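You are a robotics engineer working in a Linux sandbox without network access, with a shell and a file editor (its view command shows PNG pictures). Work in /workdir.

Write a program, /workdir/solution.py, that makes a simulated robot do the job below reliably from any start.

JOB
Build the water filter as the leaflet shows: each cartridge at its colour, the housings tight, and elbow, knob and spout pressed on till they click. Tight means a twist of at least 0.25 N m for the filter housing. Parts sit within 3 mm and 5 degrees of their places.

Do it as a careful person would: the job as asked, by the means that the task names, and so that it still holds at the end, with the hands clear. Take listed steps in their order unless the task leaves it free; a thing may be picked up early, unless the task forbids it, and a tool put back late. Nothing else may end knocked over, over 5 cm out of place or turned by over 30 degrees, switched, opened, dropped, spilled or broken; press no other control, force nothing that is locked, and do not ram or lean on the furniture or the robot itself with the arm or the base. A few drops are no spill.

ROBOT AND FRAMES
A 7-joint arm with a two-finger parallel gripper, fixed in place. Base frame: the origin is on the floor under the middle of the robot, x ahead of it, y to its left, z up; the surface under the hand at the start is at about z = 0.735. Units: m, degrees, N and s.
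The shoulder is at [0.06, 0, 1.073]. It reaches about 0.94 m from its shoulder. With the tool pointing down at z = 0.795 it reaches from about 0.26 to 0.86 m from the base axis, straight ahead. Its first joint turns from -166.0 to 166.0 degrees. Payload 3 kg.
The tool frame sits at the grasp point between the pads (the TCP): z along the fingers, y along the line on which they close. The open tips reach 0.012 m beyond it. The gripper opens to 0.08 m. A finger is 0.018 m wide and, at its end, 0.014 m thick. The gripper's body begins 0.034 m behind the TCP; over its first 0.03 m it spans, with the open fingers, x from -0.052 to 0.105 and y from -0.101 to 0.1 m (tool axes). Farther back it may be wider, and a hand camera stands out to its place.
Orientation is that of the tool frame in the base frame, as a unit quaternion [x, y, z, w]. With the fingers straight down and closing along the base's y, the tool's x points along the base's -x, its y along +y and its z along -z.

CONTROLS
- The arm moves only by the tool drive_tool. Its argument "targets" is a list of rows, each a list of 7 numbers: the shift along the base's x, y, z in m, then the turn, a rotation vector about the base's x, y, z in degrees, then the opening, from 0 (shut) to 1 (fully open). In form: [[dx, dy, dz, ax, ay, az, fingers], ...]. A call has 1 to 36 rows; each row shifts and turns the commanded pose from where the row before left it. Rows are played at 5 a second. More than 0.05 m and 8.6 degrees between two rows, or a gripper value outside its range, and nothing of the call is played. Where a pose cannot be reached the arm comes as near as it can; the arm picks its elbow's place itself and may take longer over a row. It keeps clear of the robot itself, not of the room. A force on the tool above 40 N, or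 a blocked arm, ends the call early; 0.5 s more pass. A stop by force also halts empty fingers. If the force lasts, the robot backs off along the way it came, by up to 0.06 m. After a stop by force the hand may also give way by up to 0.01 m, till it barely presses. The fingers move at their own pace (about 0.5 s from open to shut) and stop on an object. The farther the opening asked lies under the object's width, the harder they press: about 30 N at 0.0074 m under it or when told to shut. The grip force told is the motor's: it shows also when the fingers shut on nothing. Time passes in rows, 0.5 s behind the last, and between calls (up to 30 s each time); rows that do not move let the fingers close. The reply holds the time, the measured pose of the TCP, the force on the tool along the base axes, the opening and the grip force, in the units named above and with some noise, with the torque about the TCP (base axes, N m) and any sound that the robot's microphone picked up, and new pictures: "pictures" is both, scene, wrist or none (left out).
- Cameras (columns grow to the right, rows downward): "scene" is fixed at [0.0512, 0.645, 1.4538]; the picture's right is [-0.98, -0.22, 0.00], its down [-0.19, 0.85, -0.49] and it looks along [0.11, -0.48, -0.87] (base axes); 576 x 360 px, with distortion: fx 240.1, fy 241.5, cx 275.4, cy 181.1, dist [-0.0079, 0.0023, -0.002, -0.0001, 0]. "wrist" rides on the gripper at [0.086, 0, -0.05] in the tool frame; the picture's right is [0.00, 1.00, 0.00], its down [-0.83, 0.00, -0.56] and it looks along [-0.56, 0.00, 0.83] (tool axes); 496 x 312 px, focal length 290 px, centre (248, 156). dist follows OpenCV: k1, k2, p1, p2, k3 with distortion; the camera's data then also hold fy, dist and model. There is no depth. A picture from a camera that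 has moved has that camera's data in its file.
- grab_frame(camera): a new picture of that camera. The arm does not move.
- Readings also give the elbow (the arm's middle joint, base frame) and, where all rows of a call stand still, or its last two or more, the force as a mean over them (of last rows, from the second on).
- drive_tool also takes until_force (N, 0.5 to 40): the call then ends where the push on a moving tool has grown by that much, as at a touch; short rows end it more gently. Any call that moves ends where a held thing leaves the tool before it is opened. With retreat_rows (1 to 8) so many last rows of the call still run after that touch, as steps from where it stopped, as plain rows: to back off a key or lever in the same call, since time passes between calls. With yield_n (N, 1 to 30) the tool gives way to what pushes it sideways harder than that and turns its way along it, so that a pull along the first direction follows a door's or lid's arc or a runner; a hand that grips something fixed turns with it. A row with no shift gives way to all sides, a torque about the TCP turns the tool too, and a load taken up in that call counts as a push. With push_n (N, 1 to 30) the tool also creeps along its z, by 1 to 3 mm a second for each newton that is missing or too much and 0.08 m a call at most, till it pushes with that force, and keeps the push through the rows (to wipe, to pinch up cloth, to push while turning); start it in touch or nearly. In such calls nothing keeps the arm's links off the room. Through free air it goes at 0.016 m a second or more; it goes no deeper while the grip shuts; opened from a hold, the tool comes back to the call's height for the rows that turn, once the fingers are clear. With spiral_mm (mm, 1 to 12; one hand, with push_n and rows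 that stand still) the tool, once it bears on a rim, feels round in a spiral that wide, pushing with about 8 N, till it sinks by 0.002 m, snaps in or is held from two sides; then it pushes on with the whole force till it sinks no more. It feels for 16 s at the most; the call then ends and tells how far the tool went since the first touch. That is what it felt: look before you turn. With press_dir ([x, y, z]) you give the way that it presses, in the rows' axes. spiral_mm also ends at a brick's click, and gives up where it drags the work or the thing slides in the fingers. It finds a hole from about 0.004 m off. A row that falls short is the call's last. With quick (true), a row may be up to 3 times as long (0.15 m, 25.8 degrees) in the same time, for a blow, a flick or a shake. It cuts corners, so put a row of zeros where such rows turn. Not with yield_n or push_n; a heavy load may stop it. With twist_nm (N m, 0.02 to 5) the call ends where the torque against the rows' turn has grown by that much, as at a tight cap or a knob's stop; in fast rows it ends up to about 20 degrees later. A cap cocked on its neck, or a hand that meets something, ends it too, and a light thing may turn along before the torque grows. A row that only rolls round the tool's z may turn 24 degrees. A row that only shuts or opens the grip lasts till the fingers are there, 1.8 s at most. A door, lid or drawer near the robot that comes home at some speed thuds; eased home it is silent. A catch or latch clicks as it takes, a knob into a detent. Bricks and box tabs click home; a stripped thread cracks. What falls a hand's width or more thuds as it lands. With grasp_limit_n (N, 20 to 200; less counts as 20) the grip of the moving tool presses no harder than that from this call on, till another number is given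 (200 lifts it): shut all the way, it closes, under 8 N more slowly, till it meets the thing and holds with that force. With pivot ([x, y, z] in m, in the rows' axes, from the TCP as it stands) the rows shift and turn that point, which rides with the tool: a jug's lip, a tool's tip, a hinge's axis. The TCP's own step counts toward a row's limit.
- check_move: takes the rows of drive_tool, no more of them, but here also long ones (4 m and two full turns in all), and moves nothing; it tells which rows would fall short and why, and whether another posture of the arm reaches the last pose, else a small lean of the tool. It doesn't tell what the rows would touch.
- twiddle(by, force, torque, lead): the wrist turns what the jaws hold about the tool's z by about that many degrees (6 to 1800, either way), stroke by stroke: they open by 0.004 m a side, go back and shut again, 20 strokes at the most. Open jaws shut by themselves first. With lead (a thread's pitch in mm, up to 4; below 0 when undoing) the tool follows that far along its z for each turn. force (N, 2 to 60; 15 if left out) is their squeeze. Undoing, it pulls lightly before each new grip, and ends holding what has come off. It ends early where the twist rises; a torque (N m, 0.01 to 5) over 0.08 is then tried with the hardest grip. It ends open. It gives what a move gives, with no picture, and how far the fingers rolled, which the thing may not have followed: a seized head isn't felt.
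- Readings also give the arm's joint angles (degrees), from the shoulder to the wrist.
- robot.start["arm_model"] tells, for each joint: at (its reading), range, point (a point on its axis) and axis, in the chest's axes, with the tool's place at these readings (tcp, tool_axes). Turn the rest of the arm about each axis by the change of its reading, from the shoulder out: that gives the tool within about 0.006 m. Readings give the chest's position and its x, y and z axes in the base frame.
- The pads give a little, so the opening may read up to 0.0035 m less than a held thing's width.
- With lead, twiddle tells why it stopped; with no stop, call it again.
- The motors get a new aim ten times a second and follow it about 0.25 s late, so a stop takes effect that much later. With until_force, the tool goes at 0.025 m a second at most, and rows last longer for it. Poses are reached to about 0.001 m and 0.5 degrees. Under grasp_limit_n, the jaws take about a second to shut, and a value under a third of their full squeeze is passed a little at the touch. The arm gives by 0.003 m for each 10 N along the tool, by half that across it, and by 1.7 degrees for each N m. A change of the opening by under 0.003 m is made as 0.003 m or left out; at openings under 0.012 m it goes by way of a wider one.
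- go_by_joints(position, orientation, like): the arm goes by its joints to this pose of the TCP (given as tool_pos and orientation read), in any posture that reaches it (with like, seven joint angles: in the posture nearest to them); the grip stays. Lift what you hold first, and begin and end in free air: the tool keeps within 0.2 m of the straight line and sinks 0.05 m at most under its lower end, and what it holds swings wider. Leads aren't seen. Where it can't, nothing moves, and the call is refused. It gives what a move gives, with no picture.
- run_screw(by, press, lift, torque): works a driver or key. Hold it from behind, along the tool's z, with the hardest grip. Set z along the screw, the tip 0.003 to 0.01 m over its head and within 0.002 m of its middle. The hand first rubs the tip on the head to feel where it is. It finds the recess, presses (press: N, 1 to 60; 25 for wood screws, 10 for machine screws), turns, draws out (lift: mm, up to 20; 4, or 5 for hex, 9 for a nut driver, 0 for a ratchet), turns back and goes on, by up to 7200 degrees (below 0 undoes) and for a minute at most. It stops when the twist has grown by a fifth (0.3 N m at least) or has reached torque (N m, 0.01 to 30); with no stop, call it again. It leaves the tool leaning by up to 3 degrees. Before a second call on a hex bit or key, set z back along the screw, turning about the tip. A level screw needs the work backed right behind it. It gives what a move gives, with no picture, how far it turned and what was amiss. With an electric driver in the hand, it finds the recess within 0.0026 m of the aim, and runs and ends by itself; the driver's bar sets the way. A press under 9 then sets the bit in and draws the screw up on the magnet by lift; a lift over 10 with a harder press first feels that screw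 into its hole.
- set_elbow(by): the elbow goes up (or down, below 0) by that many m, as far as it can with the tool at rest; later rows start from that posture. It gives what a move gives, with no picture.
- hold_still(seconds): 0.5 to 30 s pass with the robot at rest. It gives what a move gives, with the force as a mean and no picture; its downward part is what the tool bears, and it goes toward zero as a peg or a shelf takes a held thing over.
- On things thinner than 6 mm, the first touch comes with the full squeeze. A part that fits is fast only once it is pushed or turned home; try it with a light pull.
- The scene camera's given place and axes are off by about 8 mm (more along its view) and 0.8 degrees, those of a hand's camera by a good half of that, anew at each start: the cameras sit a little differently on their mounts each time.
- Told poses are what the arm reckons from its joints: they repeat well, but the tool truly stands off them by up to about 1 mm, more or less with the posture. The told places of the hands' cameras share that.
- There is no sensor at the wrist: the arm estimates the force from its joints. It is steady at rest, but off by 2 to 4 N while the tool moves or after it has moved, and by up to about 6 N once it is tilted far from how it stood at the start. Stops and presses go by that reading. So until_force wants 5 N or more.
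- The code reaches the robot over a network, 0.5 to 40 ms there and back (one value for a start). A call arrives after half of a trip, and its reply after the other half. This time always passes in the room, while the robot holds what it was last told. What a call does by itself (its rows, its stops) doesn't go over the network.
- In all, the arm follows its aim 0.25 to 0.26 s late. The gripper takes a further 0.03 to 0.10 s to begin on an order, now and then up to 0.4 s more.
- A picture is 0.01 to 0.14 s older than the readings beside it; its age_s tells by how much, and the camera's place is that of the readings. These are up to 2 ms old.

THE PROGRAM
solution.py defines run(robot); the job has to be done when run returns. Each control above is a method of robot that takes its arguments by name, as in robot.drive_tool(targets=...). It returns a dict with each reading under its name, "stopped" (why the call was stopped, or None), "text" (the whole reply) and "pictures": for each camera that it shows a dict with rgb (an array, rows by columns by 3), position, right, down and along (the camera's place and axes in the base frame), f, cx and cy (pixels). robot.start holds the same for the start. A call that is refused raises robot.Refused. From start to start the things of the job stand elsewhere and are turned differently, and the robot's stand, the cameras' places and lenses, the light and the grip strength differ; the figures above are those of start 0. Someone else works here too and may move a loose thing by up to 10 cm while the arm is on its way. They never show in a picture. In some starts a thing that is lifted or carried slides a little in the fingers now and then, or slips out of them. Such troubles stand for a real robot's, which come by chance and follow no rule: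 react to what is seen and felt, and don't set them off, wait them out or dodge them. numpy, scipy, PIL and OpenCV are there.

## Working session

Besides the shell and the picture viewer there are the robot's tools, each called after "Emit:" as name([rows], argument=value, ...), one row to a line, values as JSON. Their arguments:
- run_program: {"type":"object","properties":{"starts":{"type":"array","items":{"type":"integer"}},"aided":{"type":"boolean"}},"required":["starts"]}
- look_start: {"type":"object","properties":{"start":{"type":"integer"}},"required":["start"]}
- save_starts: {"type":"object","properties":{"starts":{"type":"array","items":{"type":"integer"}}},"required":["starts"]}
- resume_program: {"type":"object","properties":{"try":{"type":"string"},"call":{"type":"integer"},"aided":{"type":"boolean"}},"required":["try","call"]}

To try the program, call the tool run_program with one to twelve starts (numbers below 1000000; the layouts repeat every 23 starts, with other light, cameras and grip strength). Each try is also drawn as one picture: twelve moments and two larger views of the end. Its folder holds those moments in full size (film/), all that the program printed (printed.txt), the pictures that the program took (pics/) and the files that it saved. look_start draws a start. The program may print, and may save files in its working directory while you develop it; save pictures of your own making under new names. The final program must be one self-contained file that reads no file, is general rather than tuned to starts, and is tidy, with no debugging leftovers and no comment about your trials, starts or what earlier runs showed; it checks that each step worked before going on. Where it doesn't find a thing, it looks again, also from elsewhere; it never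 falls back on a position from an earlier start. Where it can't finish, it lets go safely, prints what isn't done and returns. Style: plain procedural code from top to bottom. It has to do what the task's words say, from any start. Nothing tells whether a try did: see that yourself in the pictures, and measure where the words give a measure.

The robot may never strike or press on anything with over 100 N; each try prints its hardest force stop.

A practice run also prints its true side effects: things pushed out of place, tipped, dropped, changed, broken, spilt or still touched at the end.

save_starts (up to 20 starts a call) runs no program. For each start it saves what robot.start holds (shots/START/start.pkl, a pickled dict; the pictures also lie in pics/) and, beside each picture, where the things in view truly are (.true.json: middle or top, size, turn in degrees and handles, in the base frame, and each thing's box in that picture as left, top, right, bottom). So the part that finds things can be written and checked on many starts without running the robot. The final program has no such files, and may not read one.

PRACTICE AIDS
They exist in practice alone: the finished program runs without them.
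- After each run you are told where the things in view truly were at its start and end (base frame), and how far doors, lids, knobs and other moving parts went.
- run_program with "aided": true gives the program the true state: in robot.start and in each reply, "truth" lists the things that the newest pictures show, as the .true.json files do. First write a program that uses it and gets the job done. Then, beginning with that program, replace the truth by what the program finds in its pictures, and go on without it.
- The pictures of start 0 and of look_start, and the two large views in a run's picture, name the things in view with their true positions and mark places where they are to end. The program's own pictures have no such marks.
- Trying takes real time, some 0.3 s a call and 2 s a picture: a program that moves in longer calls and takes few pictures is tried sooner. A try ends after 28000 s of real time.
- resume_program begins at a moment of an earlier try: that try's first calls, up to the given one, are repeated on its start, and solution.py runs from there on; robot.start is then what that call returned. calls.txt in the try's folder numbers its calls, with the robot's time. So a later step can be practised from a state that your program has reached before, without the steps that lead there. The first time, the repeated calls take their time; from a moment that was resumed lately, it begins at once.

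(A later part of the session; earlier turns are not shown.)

```bash
cd /workdir && ls && wc -l src/*.py
```

```text
__pycache__
a.txt
b.txt
ba.py
build.sh
dbg2.py
dbg3.py
dbg4.py
dbg5.py
dbg_plan.py
ed.py
exp_common.py
geo.py
geo1.py
geo2.py
he.npy
lay.py
lib0.py
mont.py
off.py
ortho.py
pics
rj.py
runs
see.py
seelog.py
shots
showtruth.py
solution.py
src
src_bak1
src_bak2
src_bak3
start0
t1.py
t2.py
t3.py
t_cal.py
t_cmd.py
t_find.py
t_grip.py
t_plan.py
t_shape.py
t_stub.py
v
   72 src/10_frames.py
   83 src/20_parts.py
  110 src/30_arm.py
  139 src/40_motion.py
  199 src/50_pictures.py
  222 src/60_finding.py
  153 src/65_looking.py
  162 src/70_planning.py
  168 src/80_handling.py
  198 src/85_fitting.py
  104 src/90_run.py
   60 src/dev.py
   45 src/exp_seal.py
   31 src/exp_survey.py
 1746 total
```

```bash
cd /workdir && cat src/10_frames.py src/20_parts.py src/30_arm.py src/40_motion.py
```

```text
"""Builds the water filter: seals, cartridges, housings, elbow, knob and spout, in that order.

Lengths are in millimetres and angles in degrees. A pose is a 4 x 4 matrix in the robot's base
frame; a part's own frame sits in the middle of its foot, with z along its axis.
"""
from functools import partial

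import cv2
import numpy as np
from scipy.spatial.transform import Rotation

# ---------------------------------------------------------------------------- poses

UP = np.array([0.0, 0.0, 1.0])
DOWN = np.diag([-1.0, 1.0, -1.0, 1.0])


def unit(v):
    return v / (np.linalg.norm(v, axis=-1, keepdims=True) + 1e-12)


def wrap(angle):
    return (angle + 180) % 360 - 180


def shift(x=0.0, y=0.0, z=0.0):
    offset = np.stack(np.broadcast_arrays(x, y, z), -1)
    pose = np.tile(np.eye(4), offset.shape[:-1] + (1, 1))
    pose[..., :3, 3] = offset
    return pose


def turn(x=0.0, y=0.0, z=0.0):
    vector = np.stack(np.broadcast_arrays(x, y, z), -1).astype(float)
    pose = np.tile(np.eye(4), vector.shape[:-1] + (1, 1))
    matrices = Rotation.from_rotvec(vector.reshape(-1, 3), degrees=True).as_matrix()
    pose[..., :3, :3] = matrices.reshape(vector.shape[:-1] + (3, 3))
    return pose


def inverse(pose):
    return np.linalg.inv(pose)


def carry(pose, points):
    """Points given in the frame of a pose (or of many poses), in the frame outside it."""
    points = np.asarray(points, float)
    if points.ndim == 1:
        return pose[..., :3, :3] @ points + pose[..., :3, 3]
    return points @ np.swapaxes(pose[..., :3, :3], -1, -2) + pose[..., None, :3, 3]


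def heading(vector):
    return np.degrees(np.arctan2(vector[..., 1], vector[..., 0]))


def angle_between(a, b):
    return np.degrees(np.arccos(np.clip(np.sum(unit(a) * unit(b), -1), -1, 1)))


def step_between(a, b):
    """Shift and rotation vector, along the base's axes, that lead from one pose to another."""
    rotation = Rotation.from_matrix(b[:3, :3] @ a[:3, :3].T)
    return b[:3, 3] - a[:3, 3], rotation.as_rotvec(degrees=True)


def grid(*axes):
    return [values.ravel() for values in np.meshgrid(*axes, indexing='ij')]


SPINS = turn(z=np.arange(0, 360, 7.5))

# ---------------------------------------------------------------------------- the things

TABLE = 735.0
BOARD = 747.0
SLAB = 34.0
BOSS_TOP = 52.0
BOSSES = (-90.0, 0.0, 90.0)
RAIL_GAP, RAIL_TOP = 23.5, 12.0


def tube(start, end, radius, colour, bore=0.0, edges='sides foot top'):
    """A cylinder; edges names those of its outlines that show well in a picture."""
    start, end = np.array(start, float), np.array(end, float)
    swing = unit(np.cross(UP, end - start)) * angle_between(UP, end - start)
    return {'pose': shift(*(start + end) / 2) @ turn(*swing), 'half': (radius, np.linalg.norm(end - start) / 2),
            'bore': bore, 'colour': colour, 'edges': edges}


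def post(x, y, low, high, radius, colour, **details):
    return tube((x, y, low), (x, y, high), radius, colour, **details)


def block(middle, half, colour, rounding=0.0):
    return {'pose': shift(*middle), 'half': half, 'rounding': rounding, 'colour': colour, 'edges': 'outline'}


def spout_shape():
    arc = [(0, -35 + 35 * np.cos(a), 130 + 35 * np.sin(a)) for a in np.radians(np.arange(0, 180, 20))]
    line = [(0, 0, 38)] + arc + [(0, -70, 130), (0, -70, 111)]
    return [post(0, 0, 0, 30, 12.5, 'chrome', edges='sides foot')] + [
        tube(a, b, 5, 'chrome', edges='sides') for a, b in zip(line, line[1:])]


SHAPES = {
    'board': [block((0, 0, -6), (360, 165, 6), 'walnut')],
    'leaflet': [dict(block((0, 0, 0), (225, 6, 156), 'print'), pose=shift(0, 255, 120) @ turn(x=-30))],
    'base': [block((0, 0, 17), (185, 50, 17), 'white', rounding=5),
             post(-157, 0, SLAB, 46.5, 6.1, 'blue'),
             post(157, -27, SLAB, 44, 3.7, 'brass'),
             post(157, 24, SLAB, 50, 5, 'chrome', edges=''),
             *[post(x, 0, SLAB, BOSS_TOP, 21, 'white', edges='') for x in BOSSES],
             *[post(x, 0, BOSS_TOP, 72, 5.7, 'white', edges='') for x in BOSSES]],
    'rest': [block((0, 0, 6), (125, 16, 6), 'white')],
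    'stand': [block((0, 0, 6), (45, 45, 6), 'pine'), post(0, 0, 12, 31, 4, 'pine', edges='')],
    'seal': [post(0, 0, 0.3, 5.7, 28.3, 'black', bore=22.6, edges='foot top bore')],
    'sediment': [post(0, 0, 0, 97.5, 17.3, 'white', bore=7.5, edges='sides foot top bore')],
    'carbon': [post(0, 0, 0, 97.5, 17.3, 'black', bore=7.5)],
    'mineral': [post(0, 0, 0, 97.5, 17.3, 'orange', bore=7.5, edges='sides foot top bore')],
    'housing': [post(0, 0, 0, 19.3, 28.8, 'blue', bore=23),
                post(0, 0, 19.3, 112, 26.8, 'clear', edges='sides'),
                post(0, 0, 112, 121, 22, 'clear', edges='')],
    'elbow': [post(0, 0, 0.4, 31.2, 12.9, 'grey'),
              tube((-20.2, 0, 23.6), (-12, 0, 23.6), 6.5, 'grey', edges='sides'),
              tube((-23.9, 0, 23.6), (-20.2, 0, 23.6), 7, 'blue')],
    'knob': [post(0, 0, 0.6, 16.1, 13.5, 'blue')],
    'spout': spout_shape(),
}
CARTRIDGES = ('sediment', 'carbon', 'mineral')
LENGTHS = {'seal': 6, 'housing': 121, 'elbow': 31, 'knob': 19, 'spout': 170, **dict.fromkeys(CARTRIDGES, 97.5)}
CORE_HEIGHTS = {'base': 30, 'rest': 6, 'stand': 10, 'housing': 28, 'knob': 10, 'elbow': 13, 'spout': 9, 'seal': 3}


def new_thing(kind, pose):
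    return {'kind': kind, 'shape': SHAPES[kind], 'pose': pose, 'score': 0.0, 'misses': [], 'failures': 0, 'fast': False}


def solids_of(things):
    return [dict(piece, pose=thing['pose'] @ piece['pose']) for thing in things for piece in thing['shape']]


def things_but(job, *left_out):
    return [thing for thing in job['things'] if all(thing is not other for other in left_out)]


def middle_of(thing):
    return carry(thing['pose'], UP * LENGTHS.get(thing['kind'], SLAB) / 2)


def obstacles(job, *left_out):
    table = block((700, 0, TABLE - 100), (3000, 3000, 100), 'pine')
    return [table] + solids_of(things_but(job, job['held'], *left_out))


# ---------------------------------------------------------------------------- the arm

SHOULDER = np.array([60.0, 0.0, 1073.0])
UPPER_ARM, FOREARM, WRIST_OFFSET, TOOL_LENGTH = 326.6, 392.8, 88.0, 207.0
CAMERA_PITCH = 55.75
CAMERA_MOUNT = shift(86, 0, -50) @ turn(y=CAMERA_PITCH - 90) @ turn(z=90)


def posture(tools):
    """Wrist, elbow, spare reach and the three wrist angles of the arm with its elbow up."""
    along = tools[..., :3, 2]
    flange = tools[..., :3, 3] - TOOL_LENGTH * along
    wrist = flange
    for _ in range(5):
        line = wrist - SHOULDER
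        length = np.linalg.norm(line, axis=-1, keepdims=True)
        line = line / length
        above = unit(UP - line[..., 2:] * line)
        dip = np.arccos(np.clip((length ** 2 + FOREARM ** 2 - UPPER_ARM ** 2) / (2 * length * FOREARM), -1, 1))
        elbow = wrist - FOREARM * (np.cos(dip) * line - np.sin(dip) * above)
        dip = np.maximum(dip, 0.1) + np.radians(12.1)
        forward = np.cos(dip) * line - np.sin(dip) * above
        side = unit(forward - np.sum(forward * along, -1, keepdims=True) * along)
        wrist = flange - WRIST_OFFSET * side
    under = -np.sin(dip) * line - np.cos(dip) * above
    roll = np.degrees(np.arctan2(np.sum(tools[..., :3, 1] * side, -1), -np.sum(tools[..., :3, 0] * side, -1)))
    return {'wrist': wrist, 'elbow': elbow,
            'spare': UPPER_ARM + FOREARM - np.linalg.norm(wrist - SHOULDER, axis=-1),
            'swing': angle_between(along - np.sum(along * forward, -1, keepdims=True) * forward, under),
            'bend': angle_between(forward, along),
            'roll': wrap(roll + 45) - 45}


def strain(tools):
    """Zero for an easy posture, rising to one at the limits of the arm and above one beyond them."""
    arm = posture(tools)
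    limits = [(45 - arm['spare']) / 40, (arm['spare'] - 370) / 60, (arm['swing'] - 60) / 45,
              (45 - arm['bend']) / 27, (arm['bend'] - 125) / 25, (np.abs(arm['roll'] + 45) - 100) / 57]
    return np.maximum(np.max(limits, 0), 0)


def polar(tool):
    """A tool pose as bearing, radius, height, yaw and the two parts of its tilt."""
    offset = tool[:3, 3] - SHOULDER
    bearing = heading(offset)
    local = turn(z=-bearing) @ tool @ DOWN
    tilt = unit(np.cross(UP, local[:3, 2])) * angle_between(UP, local[:3, 2])
    yaw = heading((turn(*-tilt) @ local)[:3, 0])
    roll = posture(tool)['roll']
    return np.array([bearing, np.hypot(*offset[:2]), tool[2, 3], wrap(yaw + roll) - roll, tilt[0], tilt[1]])


def from_polar(values):
    bearing, radius, height, yaw, tilt_x, tilt_y = np.asarray(values).T
    return shift(SHOULDER[0]) @ turn(z=bearing) @ shift(radius, 0, height) @ turn(tilt_x, tilt_y) @ turn(z=yaw) @ DOWN


def box_points(xs, ys, zs):
    """Points on the faces of a box, given the values to sample along each axis."""
    points = np.stack(grid(xs, ys, zs), 1)
    return points[((points == points.min(0)) | (points == points.max(0))).any(1)]


def finger_points(opening):
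    outline = [(0, 12), (7, 12), (14, 12), (0, 3), (15, 3), (0, -8), (17, -8), (21, -20), (27, -33)]
    return np.array([(x, side * (opening / 2 + y), z) for x in (-9, 0, 9) for side in (-1, 1) for y, z in outline])


def body_points():
    across = np.linspace(-100, 100, 17)
    palm = [(x, y, z) for x, z in ((0, -34), (11, -34), (-11, -34), (22, -35), (-22, -35), (32, -46), (-32, -46))
            for y in across]
    shell = box_points((-32, 0, 32), across[::2], (-64, -85, -105))
    plug = box_points((-52, -42), (-30, -15, 0, 15, 30), (-45, -62, -80, -100))
    camera = [(x, y, z) for x, z in ((45, -56), (58, -60), (72, -62), (86, -57), (99, -50), (104, -58), (110, -66),
                                     (100, -80), (88, -95)) for y in (-22, -11, 0, 11, 22)]
    angle, depth = grid(np.radians(np.arange(0, 360, 30)), (-125, -150, -180, -215, -250))
    flange = np.stack([58 * np.cos(angle), 58 * np.sin(angle), depth], 1)
    return np.vstack([palm, shell, plug, camera, flange])


BODY_POINTS = body_points()


def gaps(points, solids):
    """Distance from each point to the nearest solid, negative inside one."""
    flat = points.reshape(-1, 3).astype(np.float32)
    nearest = np.full(len(flat), 1000.0, np.float32)
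    for solid in solids:
        pose, half = solid['pose'], solid['half']
        local = np.abs((flat - pose[:3, 3].astype(np.float32)) @ pose[:3, :3].astype(np.float32))
        if len(half) == 2:
            out = [np.hypot(local[:, 0], local[:, 1]) - half[0], local[:, 2] - half[1]]
        else:
            out = [local[:, k] - half[k] for k in range(3)]
        distance = np.sqrt(sum(np.maximum(v, 0) ** 2 for v in out)) + np.minimum(np.maximum.reduce(out), 0)
        np.minimum(nearest, distance, out=nearest, casting='unsafe')
    return nearest.reshape(points.shape[:-1])


def clearance(tools, solids, points):
    """For each tool pose, the least gap that the given points of the hand and the arm leave to the solids."""
    arm = posture(tools)
    links = arm['wrist'][:, None] + np.linspace(0, 1, 6)[:, None] * (arm['elbow'] - arm['wrist'])[:, None]
    middle = tools[:, :3, 3].mean(0)
    spread = np.linalg.norm(tools[:, :3, 3] - middle, axis=1).max() + 320
    near = [solid for solid in solids if gaps(middle, [solid]) < spread]
    return np.minimum(gaps(carry(tools, points), near).min(1), gaps(links, solids).min(1) - 75)


# ---------------------------------------------------------------------------- moving


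def tool_pose(job):
    pose = shift(*(1000 * np.array(job['reply']['tool_pos'])))
    pose[:3, :3] = Rotation.from_quat(job['reply']['orientation']).as_matrix()
    return pose


def separation(poses, pose):
    """How far poses lie from another, with a degree counting as two millimetres."""
    turns = Rotation.from_matrix(poses[..., :3, :3] @ pose[:3, :3].T).magnitude()
    return np.hypot(np.linalg.norm(poses[..., :3, 3] - pose[:3, 3], axis=-1), 2 * np.degrees(turns))


def follow_aim(job, steps):
    """Keeps count of the commanded pose, from which the next rows will start."""
    aims, stopped, tool = job['aim'][None], job['reply']['stopped'], tool_pose(job)
    for move, rotation in steps:
        shares = np.linspace(0.05, 1, 20)[:, None]
        row = turn(*(shares * rotation).T) @ aims[-1]
        row[:, :3, 3] = aims[-1, :3, 3] + shares * move
        aims = np.vstack([aims, row])
    job['aim'] = aims[np.argmin(separation(aims, tool)) if stopped else -1]
    if separation(job['aim'], tool) > 5 or 'measured' in (stopped or ''):
        job['aim'] = tool


def drive(job, steps, **options):
    """Plays steps of (shift, turn) with the present opening; tells why the arm stopped early, if it did."""
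    for batch in [steps[first:first + 36] for first in range(0, len(steps), 36)]:
        rows = [[*map(float, move / 1000), *map(float, rotation), job['opening'] / 80] for move, rotation in batch]
        job['reply'] = job['robot'].drive_tool(targets=rows, **options)
        job['sounds'] += str(job['reply'].get('heard') or '')
        follow_aim(job, batch)
        if job['held']:
            job['held']['pose'] = tool_pose(job) @ job['grip']
        if job['reply']['stopped']:
            break
    return job['reply']['stopped']


def pause(job, rows=1, **options):
    return drive(job, [(np.zeros(3), np.zeros(3))] * rows, **options)


def set_opening(job, opening):
    """Moves the fingers and tells how far apart they have come to rest."""
    job['opening'] = float(np.clip(opening, 0, 80))
    pause(job)
    return 1000 * job['reply']['gripper_width']


def trust_readings(job, share):
    """In free air, draws the count of the commanded pose a share of the way to the measured one."""
    move, rotation = step_between(job['aim'], tool_pose(job))
    place = job['aim'][:3, 3] + share * move
    job['aim'] = turn(*share * rotation) @ job['aim']
    job['aim'][:3, 3] = place


def move_straight(job, goal, pace=30.0, **options):
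    move, rotation = step_between(job['aim'], goal)
    count = int(max(np.ceil(np.linalg.norm(move) / pace), np.ceil(np.linalg.norm(rotation) / 7), 1))
    stopped = drive(job, [(move / count, rotation / count)] * count, **options)
    trust_readings(job, 0 if stopped else 0.4)
    return stopped


def rise(job, height, **options):
    return move_straight(job, shift(z=height) @ job['aim'], 12, **options)


def route(start, goal, height):
    """Tool poses that rise to a height, swing over and come down, drawn in where the arm is too short."""
    corners = np.array([polar(start), polar(start), polar(goal), polar(goal)])
    corners[1:3, 2] = np.maximum(corners[1:3, 2], height)
    lengths = np.abs(np.diff(corners, axis=0) / [np.degrees(1 / corners[:, 1].max()), 1, 1, 0.3, 0.25, 0.25]).max(1)
    marks = np.r_[0, np.cumsum(lengths + 1e-6)]
    samples = np.linspace(0, marks[-1], int(marks[-1] / 5) + 2)
    values = np.stack([np.interp(samples, marks, column) for column in corners.T], 1)
    for _ in range(4):
        values[1:-1, 1] -= np.maximum(4 - posture(from_polar(values[1:-1]))['spare'], 0) if len(values) > 2 else 0
    return from_polar(values)


def steps_along(path, pace):
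    """Cuts a path into rows that start and end gently."""
    moves = np.linalg.norm(np.diff(path[:, :3, 3], axis=0), axis=1)
    turns = Rotation.from_matrix(path[1:, :3, :3] @ path[:-1, :3, :3].transpose(0, 2, 1)).magnitude()
    marks = np.r_[0, np.cumsum(np.maximum(moves / pace, np.degrees(turns) / 6) + 1e-9)]
    sizes = np.r_[0.5, np.ones(int(marks[-1])), 0.5]
    picks = np.searchsorted(marks, np.cumsum(sizes)[:-1] / sizes.sum() * marks[-1])
    poses = path[np.r_[0, picks, len(path) - 1]]
    return [step_between(a, b) for a, b in zip(poses, poses[1:])]


def hand_points(job):
    """Points, in the tool's frame, on the hand and on what it holds."""
    points = [BODY_POINTS, finger_points(1000 * job['reply']['gripper_width'])]
    if job['held']:
        points += [carry(job['grip'], skin(piece, 0)) for piece in job['held']['shape']]
    return np.vstack(points)


def lost_hold(job):
    """Whether the part that was held has left the fingers."""
    return bool(job['held']) and 1000 * job['reply']['gripper_width'] < 0.35 * job['width']


def travel(job, goal):
    """Takes the tool and what it holds to a pose in free air, over everything in between."""
    solids, points = obstacles(job), hand_points(job)
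    for _ in range(3):
        options = []
        for height in (0, *range(810, 1200, 25)):
            path = route(job['aim'], goal, height)
            probed = path[np.r_[0:len(path):2, -1]]
            room, plan = clearance(probed, solids, points), carry(probed, points[::7])[..., :2]
            wanted = [room[end] - 2 + 0.3 * np.linalg.norm(plan - plan[end], axis=2).max(1) for end in (0, -1)]
            options.append((np.min(room - np.minimum(np.minimum(*wanted), 22)), room, path))
            if options[-1][0] >= 0:
                break
        _, room, path = max(options, key=lambda option: option[0])
        if room.min() < min(room[0] - 2, room[-1] - 2, 3):
            return False
        stopped = drive(job, steps_along(path, 28 if job['held'] else 38))
        if lost_hold(job):
            return False
        if 'force' in (stopped or ''):
            print('!! travel: bumped', SPY.n, stopped[:70])  # DEBUG
            rise(job, 25, until_force=15)
            return False
        arrived = separation(tool_pose(job), goal) < 3
        trust_readings(job, 0.75 if arrived else 1)
        if arrived and not stopped:
            return True
    return separation(tool_pose(job), goal) < 5
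```

```bash
cd /workdir && cat src/50_pictures.py src/60_finding.py
```

```text
# ---------------------------------------------------------------------------- pictures


FINGER_EDGES = np.array([[(9, side * 49.1, z), (0, 0, 1)] for side in (-1, 1) for z in range(-4, 8)] +
                        [[(9, side * y, 9), (0, 1, 0)] for side in (-1, 1) for y in np.arange(41, 47, 0.5)],
                        float).transpose(1, 0, 2)


def read_picture(reply):
    """The wrist picture of a reply, the tool's pose, and a mask of the pixels that the fingers leave free."""
    picture = reply['pictures']['wrist']
    axes = np.eye(4)
    axes[:3, :3] = Rotation.from_matrix(np.array([picture[axis] for axis in ('right', 'down', 'along')]).T).as_matrix()
    tool = axes @ inverse(CAMERA_MOUNT)
    tool[:3, 3] = 1000 * np.array(reply['tool_pos'])
    rgb = np.asarray(picture['rgb'], np.float32) / 255
    view = {'rgb': rgb, 'tool': tool, 'focal': picture['f'], 'centre': np.array([picture['cx'], picture['cy']]) - 0.5,
            'free': np.ones(rgb.shape[:2], np.float32)}
    for side in (-1, 1):
        corners = box_points((-12, 12), side * (500 * reply['gripper_width'] + np.array([-5, 24])), (-20, 14))
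        paint(view['free'], project(view, CAMERA_MOUNT, corners), 0)
    return view


def paint(image, pixels, value):
    cv2.fillConvexPoly(image, cv2.convexHull(np.round(np.clip(pixels, -2e4, 2e4)).astype(np.int32)), value)


def camera_of(job, view):
    return view['tool'] @ job['mount']


def project(view, camera, points):
    local = (points - camera[:3, 3]) @ camera[:3, :3]
    return local[..., :2] / np.maximum(local[..., 2:], 1.0) * view['focal'] + view['centre']


def sample(image, pixels):
    """Values of an image between its pixels; zero outside it."""
    flat = pixels.reshape(-1, 2)
    rows = np.resize(flat, (len(flat) // 1000 + 1, 1000, 2)).astype(np.float32)
    values = cv2.remap(image, rows, None, cv2.INTER_LINEAR).reshape((-1,) + image.shape[2:])
    return values[:len(flat)].reshape(pixels.shape[:-1] + image.shape[2:])


def slab_span(origin, directions, half):
    directions = np.where(np.abs(directions) < 1e-9, 1e-9, directions)
    a, b = (-half - origin) / directions, (half - origin) / directions
    return np.minimum(a, b), np.maximum(a, b)


def round_span(origin, directions, radius):
    a, b = np.sum(directions ** 2, 1) + 1e-12, directions @ origin
    square = b * b - a * (origin @ origin - radius ** 2)
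    root = np.sqrt(np.maximum(square, 0))
    return np.where(square > 0, (-b - root) / a, np.inf), np.where(square > 0, (-b + root) / a, -np.inf)


def hidden(eye, points, solids, swell):
    """Which points lie behind one of the solids, each taken larger by swell."""
    behind = np.zeros(len(points), bool)
    for solid in solids:
        origin = (eye - solid['pose'][:3, 3]) @ solid['pose'][:3, :3]
        directions = (points - eye) @ solid['pose'][:3, :3]
        half = np.array(solid['half']) + swell - solid.get('rounding', 0) / 3
        if len(half) == 3:
            enter, leave = slab_span(origin, directions, half)
            enter, leave = enter.max(1), leave.min(1)
        else:
            enter, leave = slab_span(origin[2], directions[:, 2], half[1])
            first, last = round_span(origin[:2], directions[:, :2], half[0])
            enter, leave = np.maximum(enter, first), np.minimum(leave, last)
            if solid['bore']:
                first, last = round_span(origin[:2], directions[:, :2], solid['bore'] - swell)
                enter = np.where((first <= enter) & (last > enter), last, enter)
        behind |= (enter < leave) & (enter < 1) & (leave > 0)
    return behind


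def outline(solid, eye):
    """Points on the edges that a solid shows to an eye, and the way in which each edge runs."""
    eye = carry(inverse(solid['pose']), eye)
    points, runs = [np.zeros((0, 3))], [np.zeros((0, 3))]
    if len(solid['half']) == 3:
        rounding, axes = solid['rounding'], np.eye(3)
        half = np.array(solid['half']) - rounding
        for k, a, b in zip(*grid(range(3), (-1, 1), (-1, 1))):
            faces = np.array([a * axes[k - 1], b * axes[k - 2]])
            corner = faces.sum(0) * half
            if half[k] > 8 and np.prod(faces @ (eye - corner) - rounding) < 0:
                out = unit(np.cross(axes[k], eye - corner))
                along = np.linspace(-0.92, 0.92, int(half[k] / 5) + 2)[:, None] * half[k] * axes[k]
                points.append(corner + rounding * out * np.sign(out @ faces.sum(0)) + along)
                runs.append(np.tile(axes[k], (len(along), 1)))
    else:
        radius, half = solid['half']
        if 'sides' in solid['edges'] and np.hypot(*eye[:2]) > 1.5 * radius:
            heights = np.linspace(-0.8, 0.8, int(half / 2) + 2) * half
            for sign in (-1, 1):
                angle = np.arctan2(eye[1], eye[0]) + sign * np.arccos(radius / np.hypot(*eye[:2]))
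                points.append([radius * np.cos(angle), radius * np.sin(angle), 0] + heights[:, None] * UP)
                runs.append(np.tile(UP, (len(heights), 1)))
        for name, height in (('foot', -half), ('top', half)):
            for rim in (radius, solid['bore'])[:1 + ('bore' in solid['edges'])] * (name in solid['edges']):
                angle = np.linspace(0, 2 * np.pi, int(rim) + 14, endpoint=False)
                points.append(np.c_[rim * np.cos(angle), rim * np.sin(angle), np.full(len(angle), height)])
                runs.append(np.c_[-np.sin(angle), np.cos(angle), 0 * angle])
    return carry(solid['pose'], np.vstack(points)), np.vstack(runs) @ solid['pose'][:3, :3].T


def visible_outline(thing, others, view, camera):
    own = solids_of([thing])
    points, runs = map(np.vstack, zip(*[outline(solid, camera[:3, 3]) for solid in own]))
    pixels = project(view, camera, points)
    inside = (np.abs(pixels - view['centre']) < view['centre'] - 4).all(1) & (sample(view['free'], pixels) > 0.99)
    points, runs = points[inside], runs[inside]
    if len(points):
        covers = [solid for solid in others if gaps(points[0] + np.linspace(0, 1, 8)[:, None] * (camera[:3, 3] - points[0]),
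                                                    [solid]).min() < np.ptp(points, axis=0).sum() + 40]
        clear = ~hidden(camera[:3, 3], points, own, -0.3) & ~hidden(camera[:3, 3], points, covers, 1.0)
        points, runs = points[clear], runs[clear]
    return points, runs


def find_edges(view, camera, points, runs, window):
    """Offset in pixels from each model edge to the picture's edge near it, its weight, and its gradient in space."""
    pixels = project(view, camera, points)
    normals = unit(project(view, camera, points + 0.1 * runs) - pixels)[:, ::-1] * [1, -1]
    offsets = np.arange(-window - 1, window + 1.01, 0.25)
    profile = sample(view['rgb'], pixels[:, None] + offsets[:, None] * normals[:, None])
    slope = np.linalg.norm(profile[:, 6:] - profile[:, :-6], axis=2)
    offsets = offsets[3:-3]
    peaks = (slope[:, 1:-1] >= slope[:, :-2]) & (slope[:, 1:-1] >= slope[:, 2:])
    best = np.argmax(peaks * slope[:, 1:-1] * np.exp(-0.5 * (offsets[1:-1] / window) ** 2), 1) + 1
    rows = np.arange(len(points))
    strength = slope[rows, best] * peaks[rows, best - 1]
    crest = np.maximum(slope - 0.7 * slope[rows, best, None], 0) * (np.abs(offsets - offsets[best, None]) < 1.1) + 1e-9
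    local = (points - camera[:3, 3]) @ camera[:3, :3]
    gradient = np.c_[normals, -np.sum(normals * local[:, :2], 1) / local[:, 2]] * view['focal'] / local[:, 2:]
    return crest @ offsets / crest.sum(1), np.clip((strength - 0.025) / 0.08, 0, 1), gradient @ camera[:3, :3].T


def leverage(frame, points, gradient):
    """How far edges move in the picture for a shift along, and a turn about, each axis of a frame."""
    turning = np.radians(np.cross(points - frame[:3, 3], gradient))
    return np.c_[gradient @ frame[:3, :3], turning @ frame[:3, :3]]


def nudge(values):
    return shift(*values[:3]) @ turn(*values[3:])


def fit(job, views, things, leeway, windows=(5, 3, 2, 1.5, 1.5), frames=None, fingers=None):
    """Moves things till their outlines lie on the pictures' edges.

    leeway tells how far each is expected to shift along and turn about the axes of its frame.
    Given a picture of the open fingers, it also moves the camera on its mount.
    Returns for each thing the share of its visible outline that has found an edge.
    """
    frames = frames or [shift(*solids_of([thing])[0]['pose'][:3, 3]) for thing in things]
    starts, mount = [thing['pose'] for thing in things], job['mount']
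    mount_leeway = [1e-4] * 6 if fingers is None else [5, 5, 5, 0.6, 0.6, 0.6]
    stiffness = 1 / np.r_[np.tile(leeway, len(things)), mount_leeway] ** 2
    values = np.zeros(len(stiffness))
    for window in windows:
        blocks, owners = [], []
        for index, thing in enumerate(things):
            others = solids_of([other for other in things_but(job, thing, job['held']) if other['kind'] != 'board'])
            for view in views:
                camera = camera_of(job, view)
                points, runs = visible_outline(thing, others, view, camera)
                if len(points) > 5:
                    offset, weight, gradient = find_edges(view, camera, points, runs, window)
                    rows = np.zeros((len(points), len(values)))
                    rows[:, 6 * index:6 * index + 6] = leverage(frames[index] @ shift(*values[6 * index:][:3]), points, gradient)
                    rows[:, -6:] = -leverage(camera, points, gradient)
                    blocks.append(np.c_[rows, offset, weight])
                    owners += [index] * len(points)
        if not blocks:
            return [0.0] * len(things)
        if fingers is not None and window <= 5:
            offset, weight, gradient = find_edges(fingers, job['mount'], *FINGER_EDGES, window)
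            blocks.append(np.c_[np.zeros((len(offset), len(values) - 6)), -leverage(job['mount'], FINGER_EDGES[0], gradient),
                                offset, 4 * weight])
            owners += [-1] * len(offset)
        table = np.vstack(blocks)
        rows, offset, weight = table[:, :-2], table[:, -2], table[:, -1]
        step = np.zeros(len(values))
        for _ in range(8):
            trust = weight / (1 + ((offset - rows @ step) / (window / 3)) ** 2)
            step = np.linalg.solve(rows.T * trust @ rows + np.diag(stiffness), rows.T @ (trust * offset) - stiffness * values)
        values += step
        job['mount'] = mount @ nudge(values[-6:])
        for index, thing in enumerate(things):
            thing['pose'] = frames[index] @ nudge(values[6 * index:][:6]) @ inverse(frames[index]) @ starts[index]
    found = (np.abs(offset - rows @ step) < 0.9) & (weight > 0.2)
    return [found[np.array(owners) == index].sum() / max(owners.count(index), 20) for index in range(len(things))]


# ---------------------------------------------------------------------------- finding things


def ramp(values, zero, one):
    return np.clip((values - zero) / (one - zero), 0, 1).astype(np.float32)


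def measure_light(job, views):
    """Takes the colour of white and the warmth of the wood from the pictures."""
    pixels = np.vstack([view['rgb'][::3, ::3][view['free'][::3, ::3] > 0] for view in views])
    darkest = pixels.min(1)
    white = np.median(pixels[darkest >= np.percentile(darkest, 95)], 0)
    job['balance'] = (white.mean() / white).astype(np.float32)
    pixels = pixels * job['balance'] + 0.03
    warmth = np.log(pixels[:, 0] / pixels[:, 2])
    job['warmth'] = np.median(warmth[warmth > 0.3])


def colour_maps(job, view):
    """For each colour, how well each pixel of a picture matches it."""
    if 'colours' not in view:
        red, green, blue = cv2.split(cv2.GaussianBlur(view['rgb'], (0, 0), 0.7) * job['balance'] + np.float32(0.03))
        warmth, light = np.log(red / blue) / job['warmth'], (red + green + blue) / 3
        yellow = (green - blue) / np.maximum(red - blue, 0.02)
        neutral = ramp(warmth, 0.5, 0.25) * ramp(warmth, -0.9, -0.55)
        wood = ramp(warmth, 0.15, 0.35)
        busy = np.hypot(*[cv2.Sobel(np.log(light), cv2.CV_32F, k, 1 - k) / 8 for k in (0, 1)])
        view['colours'] = {
            'white': neutral * ramp(light, 0.35, 0.55), 'grey': neutral * ramp(light, 0.18, 0.3),
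            'black': ramp(warmth, 0.7, 0.4) * ramp(warmth, -1.2, -0.8) * ramp(light, 0.38, 0.26),
            'clear': ramp(warmth, 0.5, 0.25), 'blue': ramp(warmth, -0.45, -0.9),
            'orange': ramp(warmth, 1.3, 1.6) * ramp(red - blue, 0.2, 0.35),
            'pine': wood * ramp(yellow, 0.45, 0.53), 'walnut': wood * ramp(yellow, 0.53, 0.45),
            'chrome': ramp(cv2.GaussianBlur(busy, (0, 0), 1.2), 0.025, 0.09)}
    return view['colours']


def silhouette(job, view, solid, swell):
    """Mask of the pixels that a solid, taken larger by swell, covers in a picture."""
    camera, mask = camera_of(job, view), np.zeros_like(view['free'])
    half = np.array(solid['half']) + swell
    if len(half) == 3:
        corners = box_points(*[np.linspace(-h, h, 5) for h in half])
    else:
        angle, height = grid(np.radians(np.arange(0, 360, 30)), (-half[1], half[1]))
        corners = np.c_[half[0] * np.cos(angle), half[0] * np.sin(angle), height]
    corners = carry(solid['pose'], corners)
    ahead = (corners - camera[:3, 3]) @ camera[:3, 2] > 5
    if ahead.any():
        paint(mask, project(view, camera, corners[ahead]), 1)
    return mask


def unexplained(job, view, known):
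    """Mask of the pixels that neither the fingers nor the known things account for."""
    mask = view['free'].copy()
    for solid in solids_of([thing for thing in known if thing['kind'] != 'board']):
        plain = solid['colour'] in ('white', 'black', 'blue', 'orange', 'pine')
        mask *= 1 - silhouette(job, view, solid, 3) * (colour_maps(job, view)[solid['colour']] if plain else 1)
    return mask


def belief(job, views, masks, colour, points):
    """How far the pictures agree that there is this colour at the points."""
    total, seen = 0.1, 0.5
    for view, mask in zip(views, masks):
        pair = sample(cv2.merge([colour_maps(job, view)[colour] * mask, mask]), project(view, camera_of(job, view), points))
        total, seen = total + pair[..., 0], seen + pair[..., 1]
    return total / seen


def skin(piece, swell):
    """Points on the walls of a piece that is taken larger or smaller by swell."""
    if len(piece['half']) == 3:
        x, y, z = piece['half']
        points = box_points(np.linspace(-1, 1, 9) * (x + swell), np.linspace(-1, 1, 7) * (y + swell), (-1, 0, 1))
        return carry(piece['pose'], points[points[:, 2] == 0] + UP * z / 2)
    radius, half = piece['half']
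    if piece['bore'] > 0.7 * radius and half < 5:
        rings = [(radius + swell, 0), (piece['bore'] - swell, 0)] if swell > 0 else [((radius + piece['bore']) / 2, 0)]
    else:
        ends = max(half + min(swell, 0), 0)
        rings = [(max(radius + swell, 0), z) for z in np.linspace(-ends, ends, int(half / 12) + 2)]
        rings += [(radius / 2, side * (half + swell)) for side in (-1, 1) if swell > 0]
    angle = np.linspace(0, 2 * np.pi, 4 + 2 * int(radius / 6), endpoint=False)
    return carry(piece['pose'], np.vstack([np.c_[r * np.cos(angle), r * np.sin(angle), z + 0 * angle] for r, z in rings]))


def probes(kind, margin):
    """For each colour of a thing: points that should show it, and points around it that should not."""
    shape, found = SHAPES[kind], []
    for colour in dict.fromkeys(piece['colour'] for piece in shape):
        pieces = [piece for piece in shape if piece['colour'] == colour]
        if colour != 'brass' and (colour != 'chrome' or kind == 'spout'):
            inner = np.vstack([skin(piece, -0.7 * margin) for piece in pieces])
            outer = np.vstack([skin(piece, margin) for piece in pieces])
            outer = outer[gaps(outer, shape if colour == 'clear' else pieces) > 0.8 * margin]
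            found.append((colour, inner, outer, 1.0 if len(inner) > 25 or len(shape) == 1 else 0.4))
    return found


def likeness(job, views, masks, kind, poses, margin, quick=False):
    """How much each pose looks like a thing of this kind, from zero to one."""
    scores, weights = [], []
    for colour, inner, outer, weight in probes(kind, margin):
        if quick:
            inner, outer = inner[::len(inner) // 5 + 1], outer[::len(outer) // 5 + 1]
        scores.append(belief(job, views, masks, colour, carry(poses, inner)).mean(1) -
                      0.7 * belief(job, views, masks, colour, carry(poses, outer)).mean(1))
        weights.append(weight)
    return np.average(scores, 0, weights)


def ground_height(job, places):
    """Height of what a thing at each of the places would rest on."""
    height = np.full(len(places), TABLE)
    for thing in job['things']:
        if thing['kind'] in ('board', 'rest', 'base', 'stand'):
            slab = solids_of([thing])[0]
            local = (places[:, :2] - slab['pose'][:2, 3]) @ slab['pose'][:2, :2]
            over = (np.abs(local) < slab['half'][:2]).all(1)
            height[over] = np.maximum(height[over], slab['pose'][2, 3] + slab['half'][2])
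    return height


def resting_ways(kind):
    """The ways in which a thing can rest, likeliest first, each as poses on level ground around the origin."""
    yaws = turn(z=np.arange(0, 360, 10))
    if kind not in LENGTHS:
        return [turn(z=np.arange(0, 360, 4))]
    if kind == 'seal':
        leaning = yaws[::2, None] @ turn(y=[-12, -21, -35, -50, -65, -80]) @ shift(SHAPES[kind][0]['half'][0])
        return [shift(z=[0]), shift(z=[BOSS_TOP - SLAB]), leaning.reshape(-1, 4, 4)]
    if kind == 'spout':
        return [yaws @ shift(z=9) @ turn(y=90) @ turn(z=spin) @ shift(0, 0, -85) for spin in (0, 180)]
    radius, length = SHAPES[kind][0]['half'][0], LENGTHS[kind]
    lying = yaws @ shift(z=radius) @ turn(y=90) @ shift(z=-length / 2)
    if kind == 'elbow':
        return [yaws, *[lying @ turn(z=spin) for spin in (-92, 92, 0)], yaws @ shift(z=length) @ turn(x=180)]
    return [yaws[:1], lying[:18] if kind in CARTRIDGES else lying]


def upright(thing):
    return abs(thing['pose'][2, 2]) > np.cos(np.radians(2))


def refit(job, views, thing, windows=(4, 3, 2, 1.5)):
    """Fits a thing's pose to the pictures and tells how well its outline matches."""
    level = upright(thing) and thing['kind'] != 'spout'
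    height = 0.3 if thing['kind'] in LENGTHS else 0.01
    return fit(job, views, [thing], [4, 4, height, 0.01, 0.01, 5] if level else [4, 4, 4, 4, 4, 6], windows)[0]


def polish(thing, merit, spread, frame, count=150):
    """Tries ever smaller changes of a thing's pose, along the axes of a frame, and keeps those of most merit."""
    random = np.random.default_rng(0)
    for scale in (1, 0.7, 0.5, 0.3, 0.15):
        changes = np.vstack([np.zeros(6), scale * random.normal(size=(count, 6)) * spread])
        poses = frame @ shift(*changes[:, :3].T) @ turn(*changes[:, 3:].T) @ inverse(frame) @ thing['pose']
        thing['pose'] = poses[np.argmax(merit(poses))]


def edge_merit(job, views, thing):
    """A measure, for poses near a held thing's own, of how much of its outline lies on edges in all the pictures."""
    view, camera = views[-1], camera_of(job, views[-1])
    points, runs = visible_outline(thing, [], view, camera)
    normals = unit(project(view, camera, points + 0.1 * runs) - project(view, camera, points))[:, ::-1] * [1, -1]
    points = carry(inverse(thing['pose']), points)
    smooth = [cv2.GaussianBlur(other['rgb'], (0, 0), 1.5) for other in views]
    slopes = [[cv2.Sobel(rgb, cv2.CV_32F, 1 - k, k) / 8 * view['free'][..., None] for k in (0, 1)] for rgb in smooth]

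    def merit(poses):
        pixels = project(view, camera, carry(poses, points))
        across = [sum(sample(slope[k], pixels) * normals[:, k, None] for k in (0, 1)) for slope in slopes]
        return np.tanh(np.linalg.norm(across, axis=-1).min(0) / 0.05).sum(1) / max(len(points), 20)
    return merit


def promising(job, views, masks, kind, ways, places):
    """Those of the places at which the pictures show a thing's colour."""
    if kind == 'board':
        return places
    flat_ring = kind == 'seal' and len(ways) == 1
    core = carry(ways[0], skin(SHAPES[kind][0], -5)) if flat_ring else [(0, 0, CORE_HEIGHTS.get(kind, 16))]
    hint = belief(job, views, masks, SHAPES[kind][kind == 'housing']['colour'], places[:, None] + core).mean(1)
    return places[np.argsort(-hint)[:np.clip(np.sum(hint > 0.5), 50, 1500)]]


def search(job, views, kind, centre, radius):
    """The likeliest thing of a kind within a radius that isn't known yet, with a score up to one."""
    masks = [unexplained(job, view, things_but(job, job['held'])) for view in views]
    margin = {'board': 14, 'base': 10}.get(kind, 5)
    span = np.arange(-radius, radius, 0.8 * margin)
    places = np.stack(grid(centre[0] + span, centre[1] + span, [0]), 1)
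    places = places[(np.hypot(*(places - centre)[:, :2].T) < radius) & (np.hypot(*(places - SHOULDER)[:, :2].T) < 1100)]
    places[:, 2] = BOARD if kind in ('board', 'base') else ground_height(job, places)
    if kind == 'stand' and (places[:, 2] > TABLE).any():
        places = places[places[:, 2] > TABLE]
    found = []
    for ways in resting_ways(kind):
        poses = (shift(*promising(job, views, masks, kind, ways, places).T)[:, None] @ ways).reshape(-1, 4, 4)
        poses = poses[np.argsort(-likeness(job, views, masks, kind, poses, margin, quick=True))[:800]]
        thing = new_thing(kind, poses[np.argmax(likeness(job, views, masks, kind, poses, margin))])
        spread = [margin / 2, margin / 2, 0, 0, 0, 3] if upright(thing) else [2, 2, 2, 3, 3, 4]
        polish(thing, partial(likeness, job, views, masks, kind, margin=margin), spread, shift(*solids_of([thing])[0]['pose'][:3, 3]))
        edges = refit(job, views, thing, (margin, 0.7 * margin, 3, 2, 1.5))
        thing['score'] = edges * likeness(job, views, masks, kind, thing['pose'][None], margin)[0]
        found.append(thing)
    return max(found, key=lambda thing: thing['score'] + 0.03 * (thing is found[0]))


def search_spout(job, views, stand):
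    """The spout as it sits on its stand."""
    masks = [unexplained(job, view, things_but(job, stand)) for view in views]
    yaw, lean = grid(np.arange(0, 360, 4), (0, 3, 6))
    poses = stand['pose'] @ shift(z=12.5) @ turn(z=yaw) @ turn(x=lean)
    thing = new_thing('spout', poses[np.argmax(likeness(job, views, masks, 'spout', poses, 6))])
    polish(thing, partial(likeness, job, views, masks, 'spout', margin=6), [0.3, 0.3, 0, 1.2, 1.2, 3], stand['pose'] @ shift(z=22))
    edges = fit(job, views, [thing], [0.5, 0.5, 0.2, 2, 2, 3], (4, 3, 2, 1.5))[0]
    thing['score'] = edges * likeness(job, views, masks, 'spout', thing['pose'][None], 6)[0]
    return thing
```

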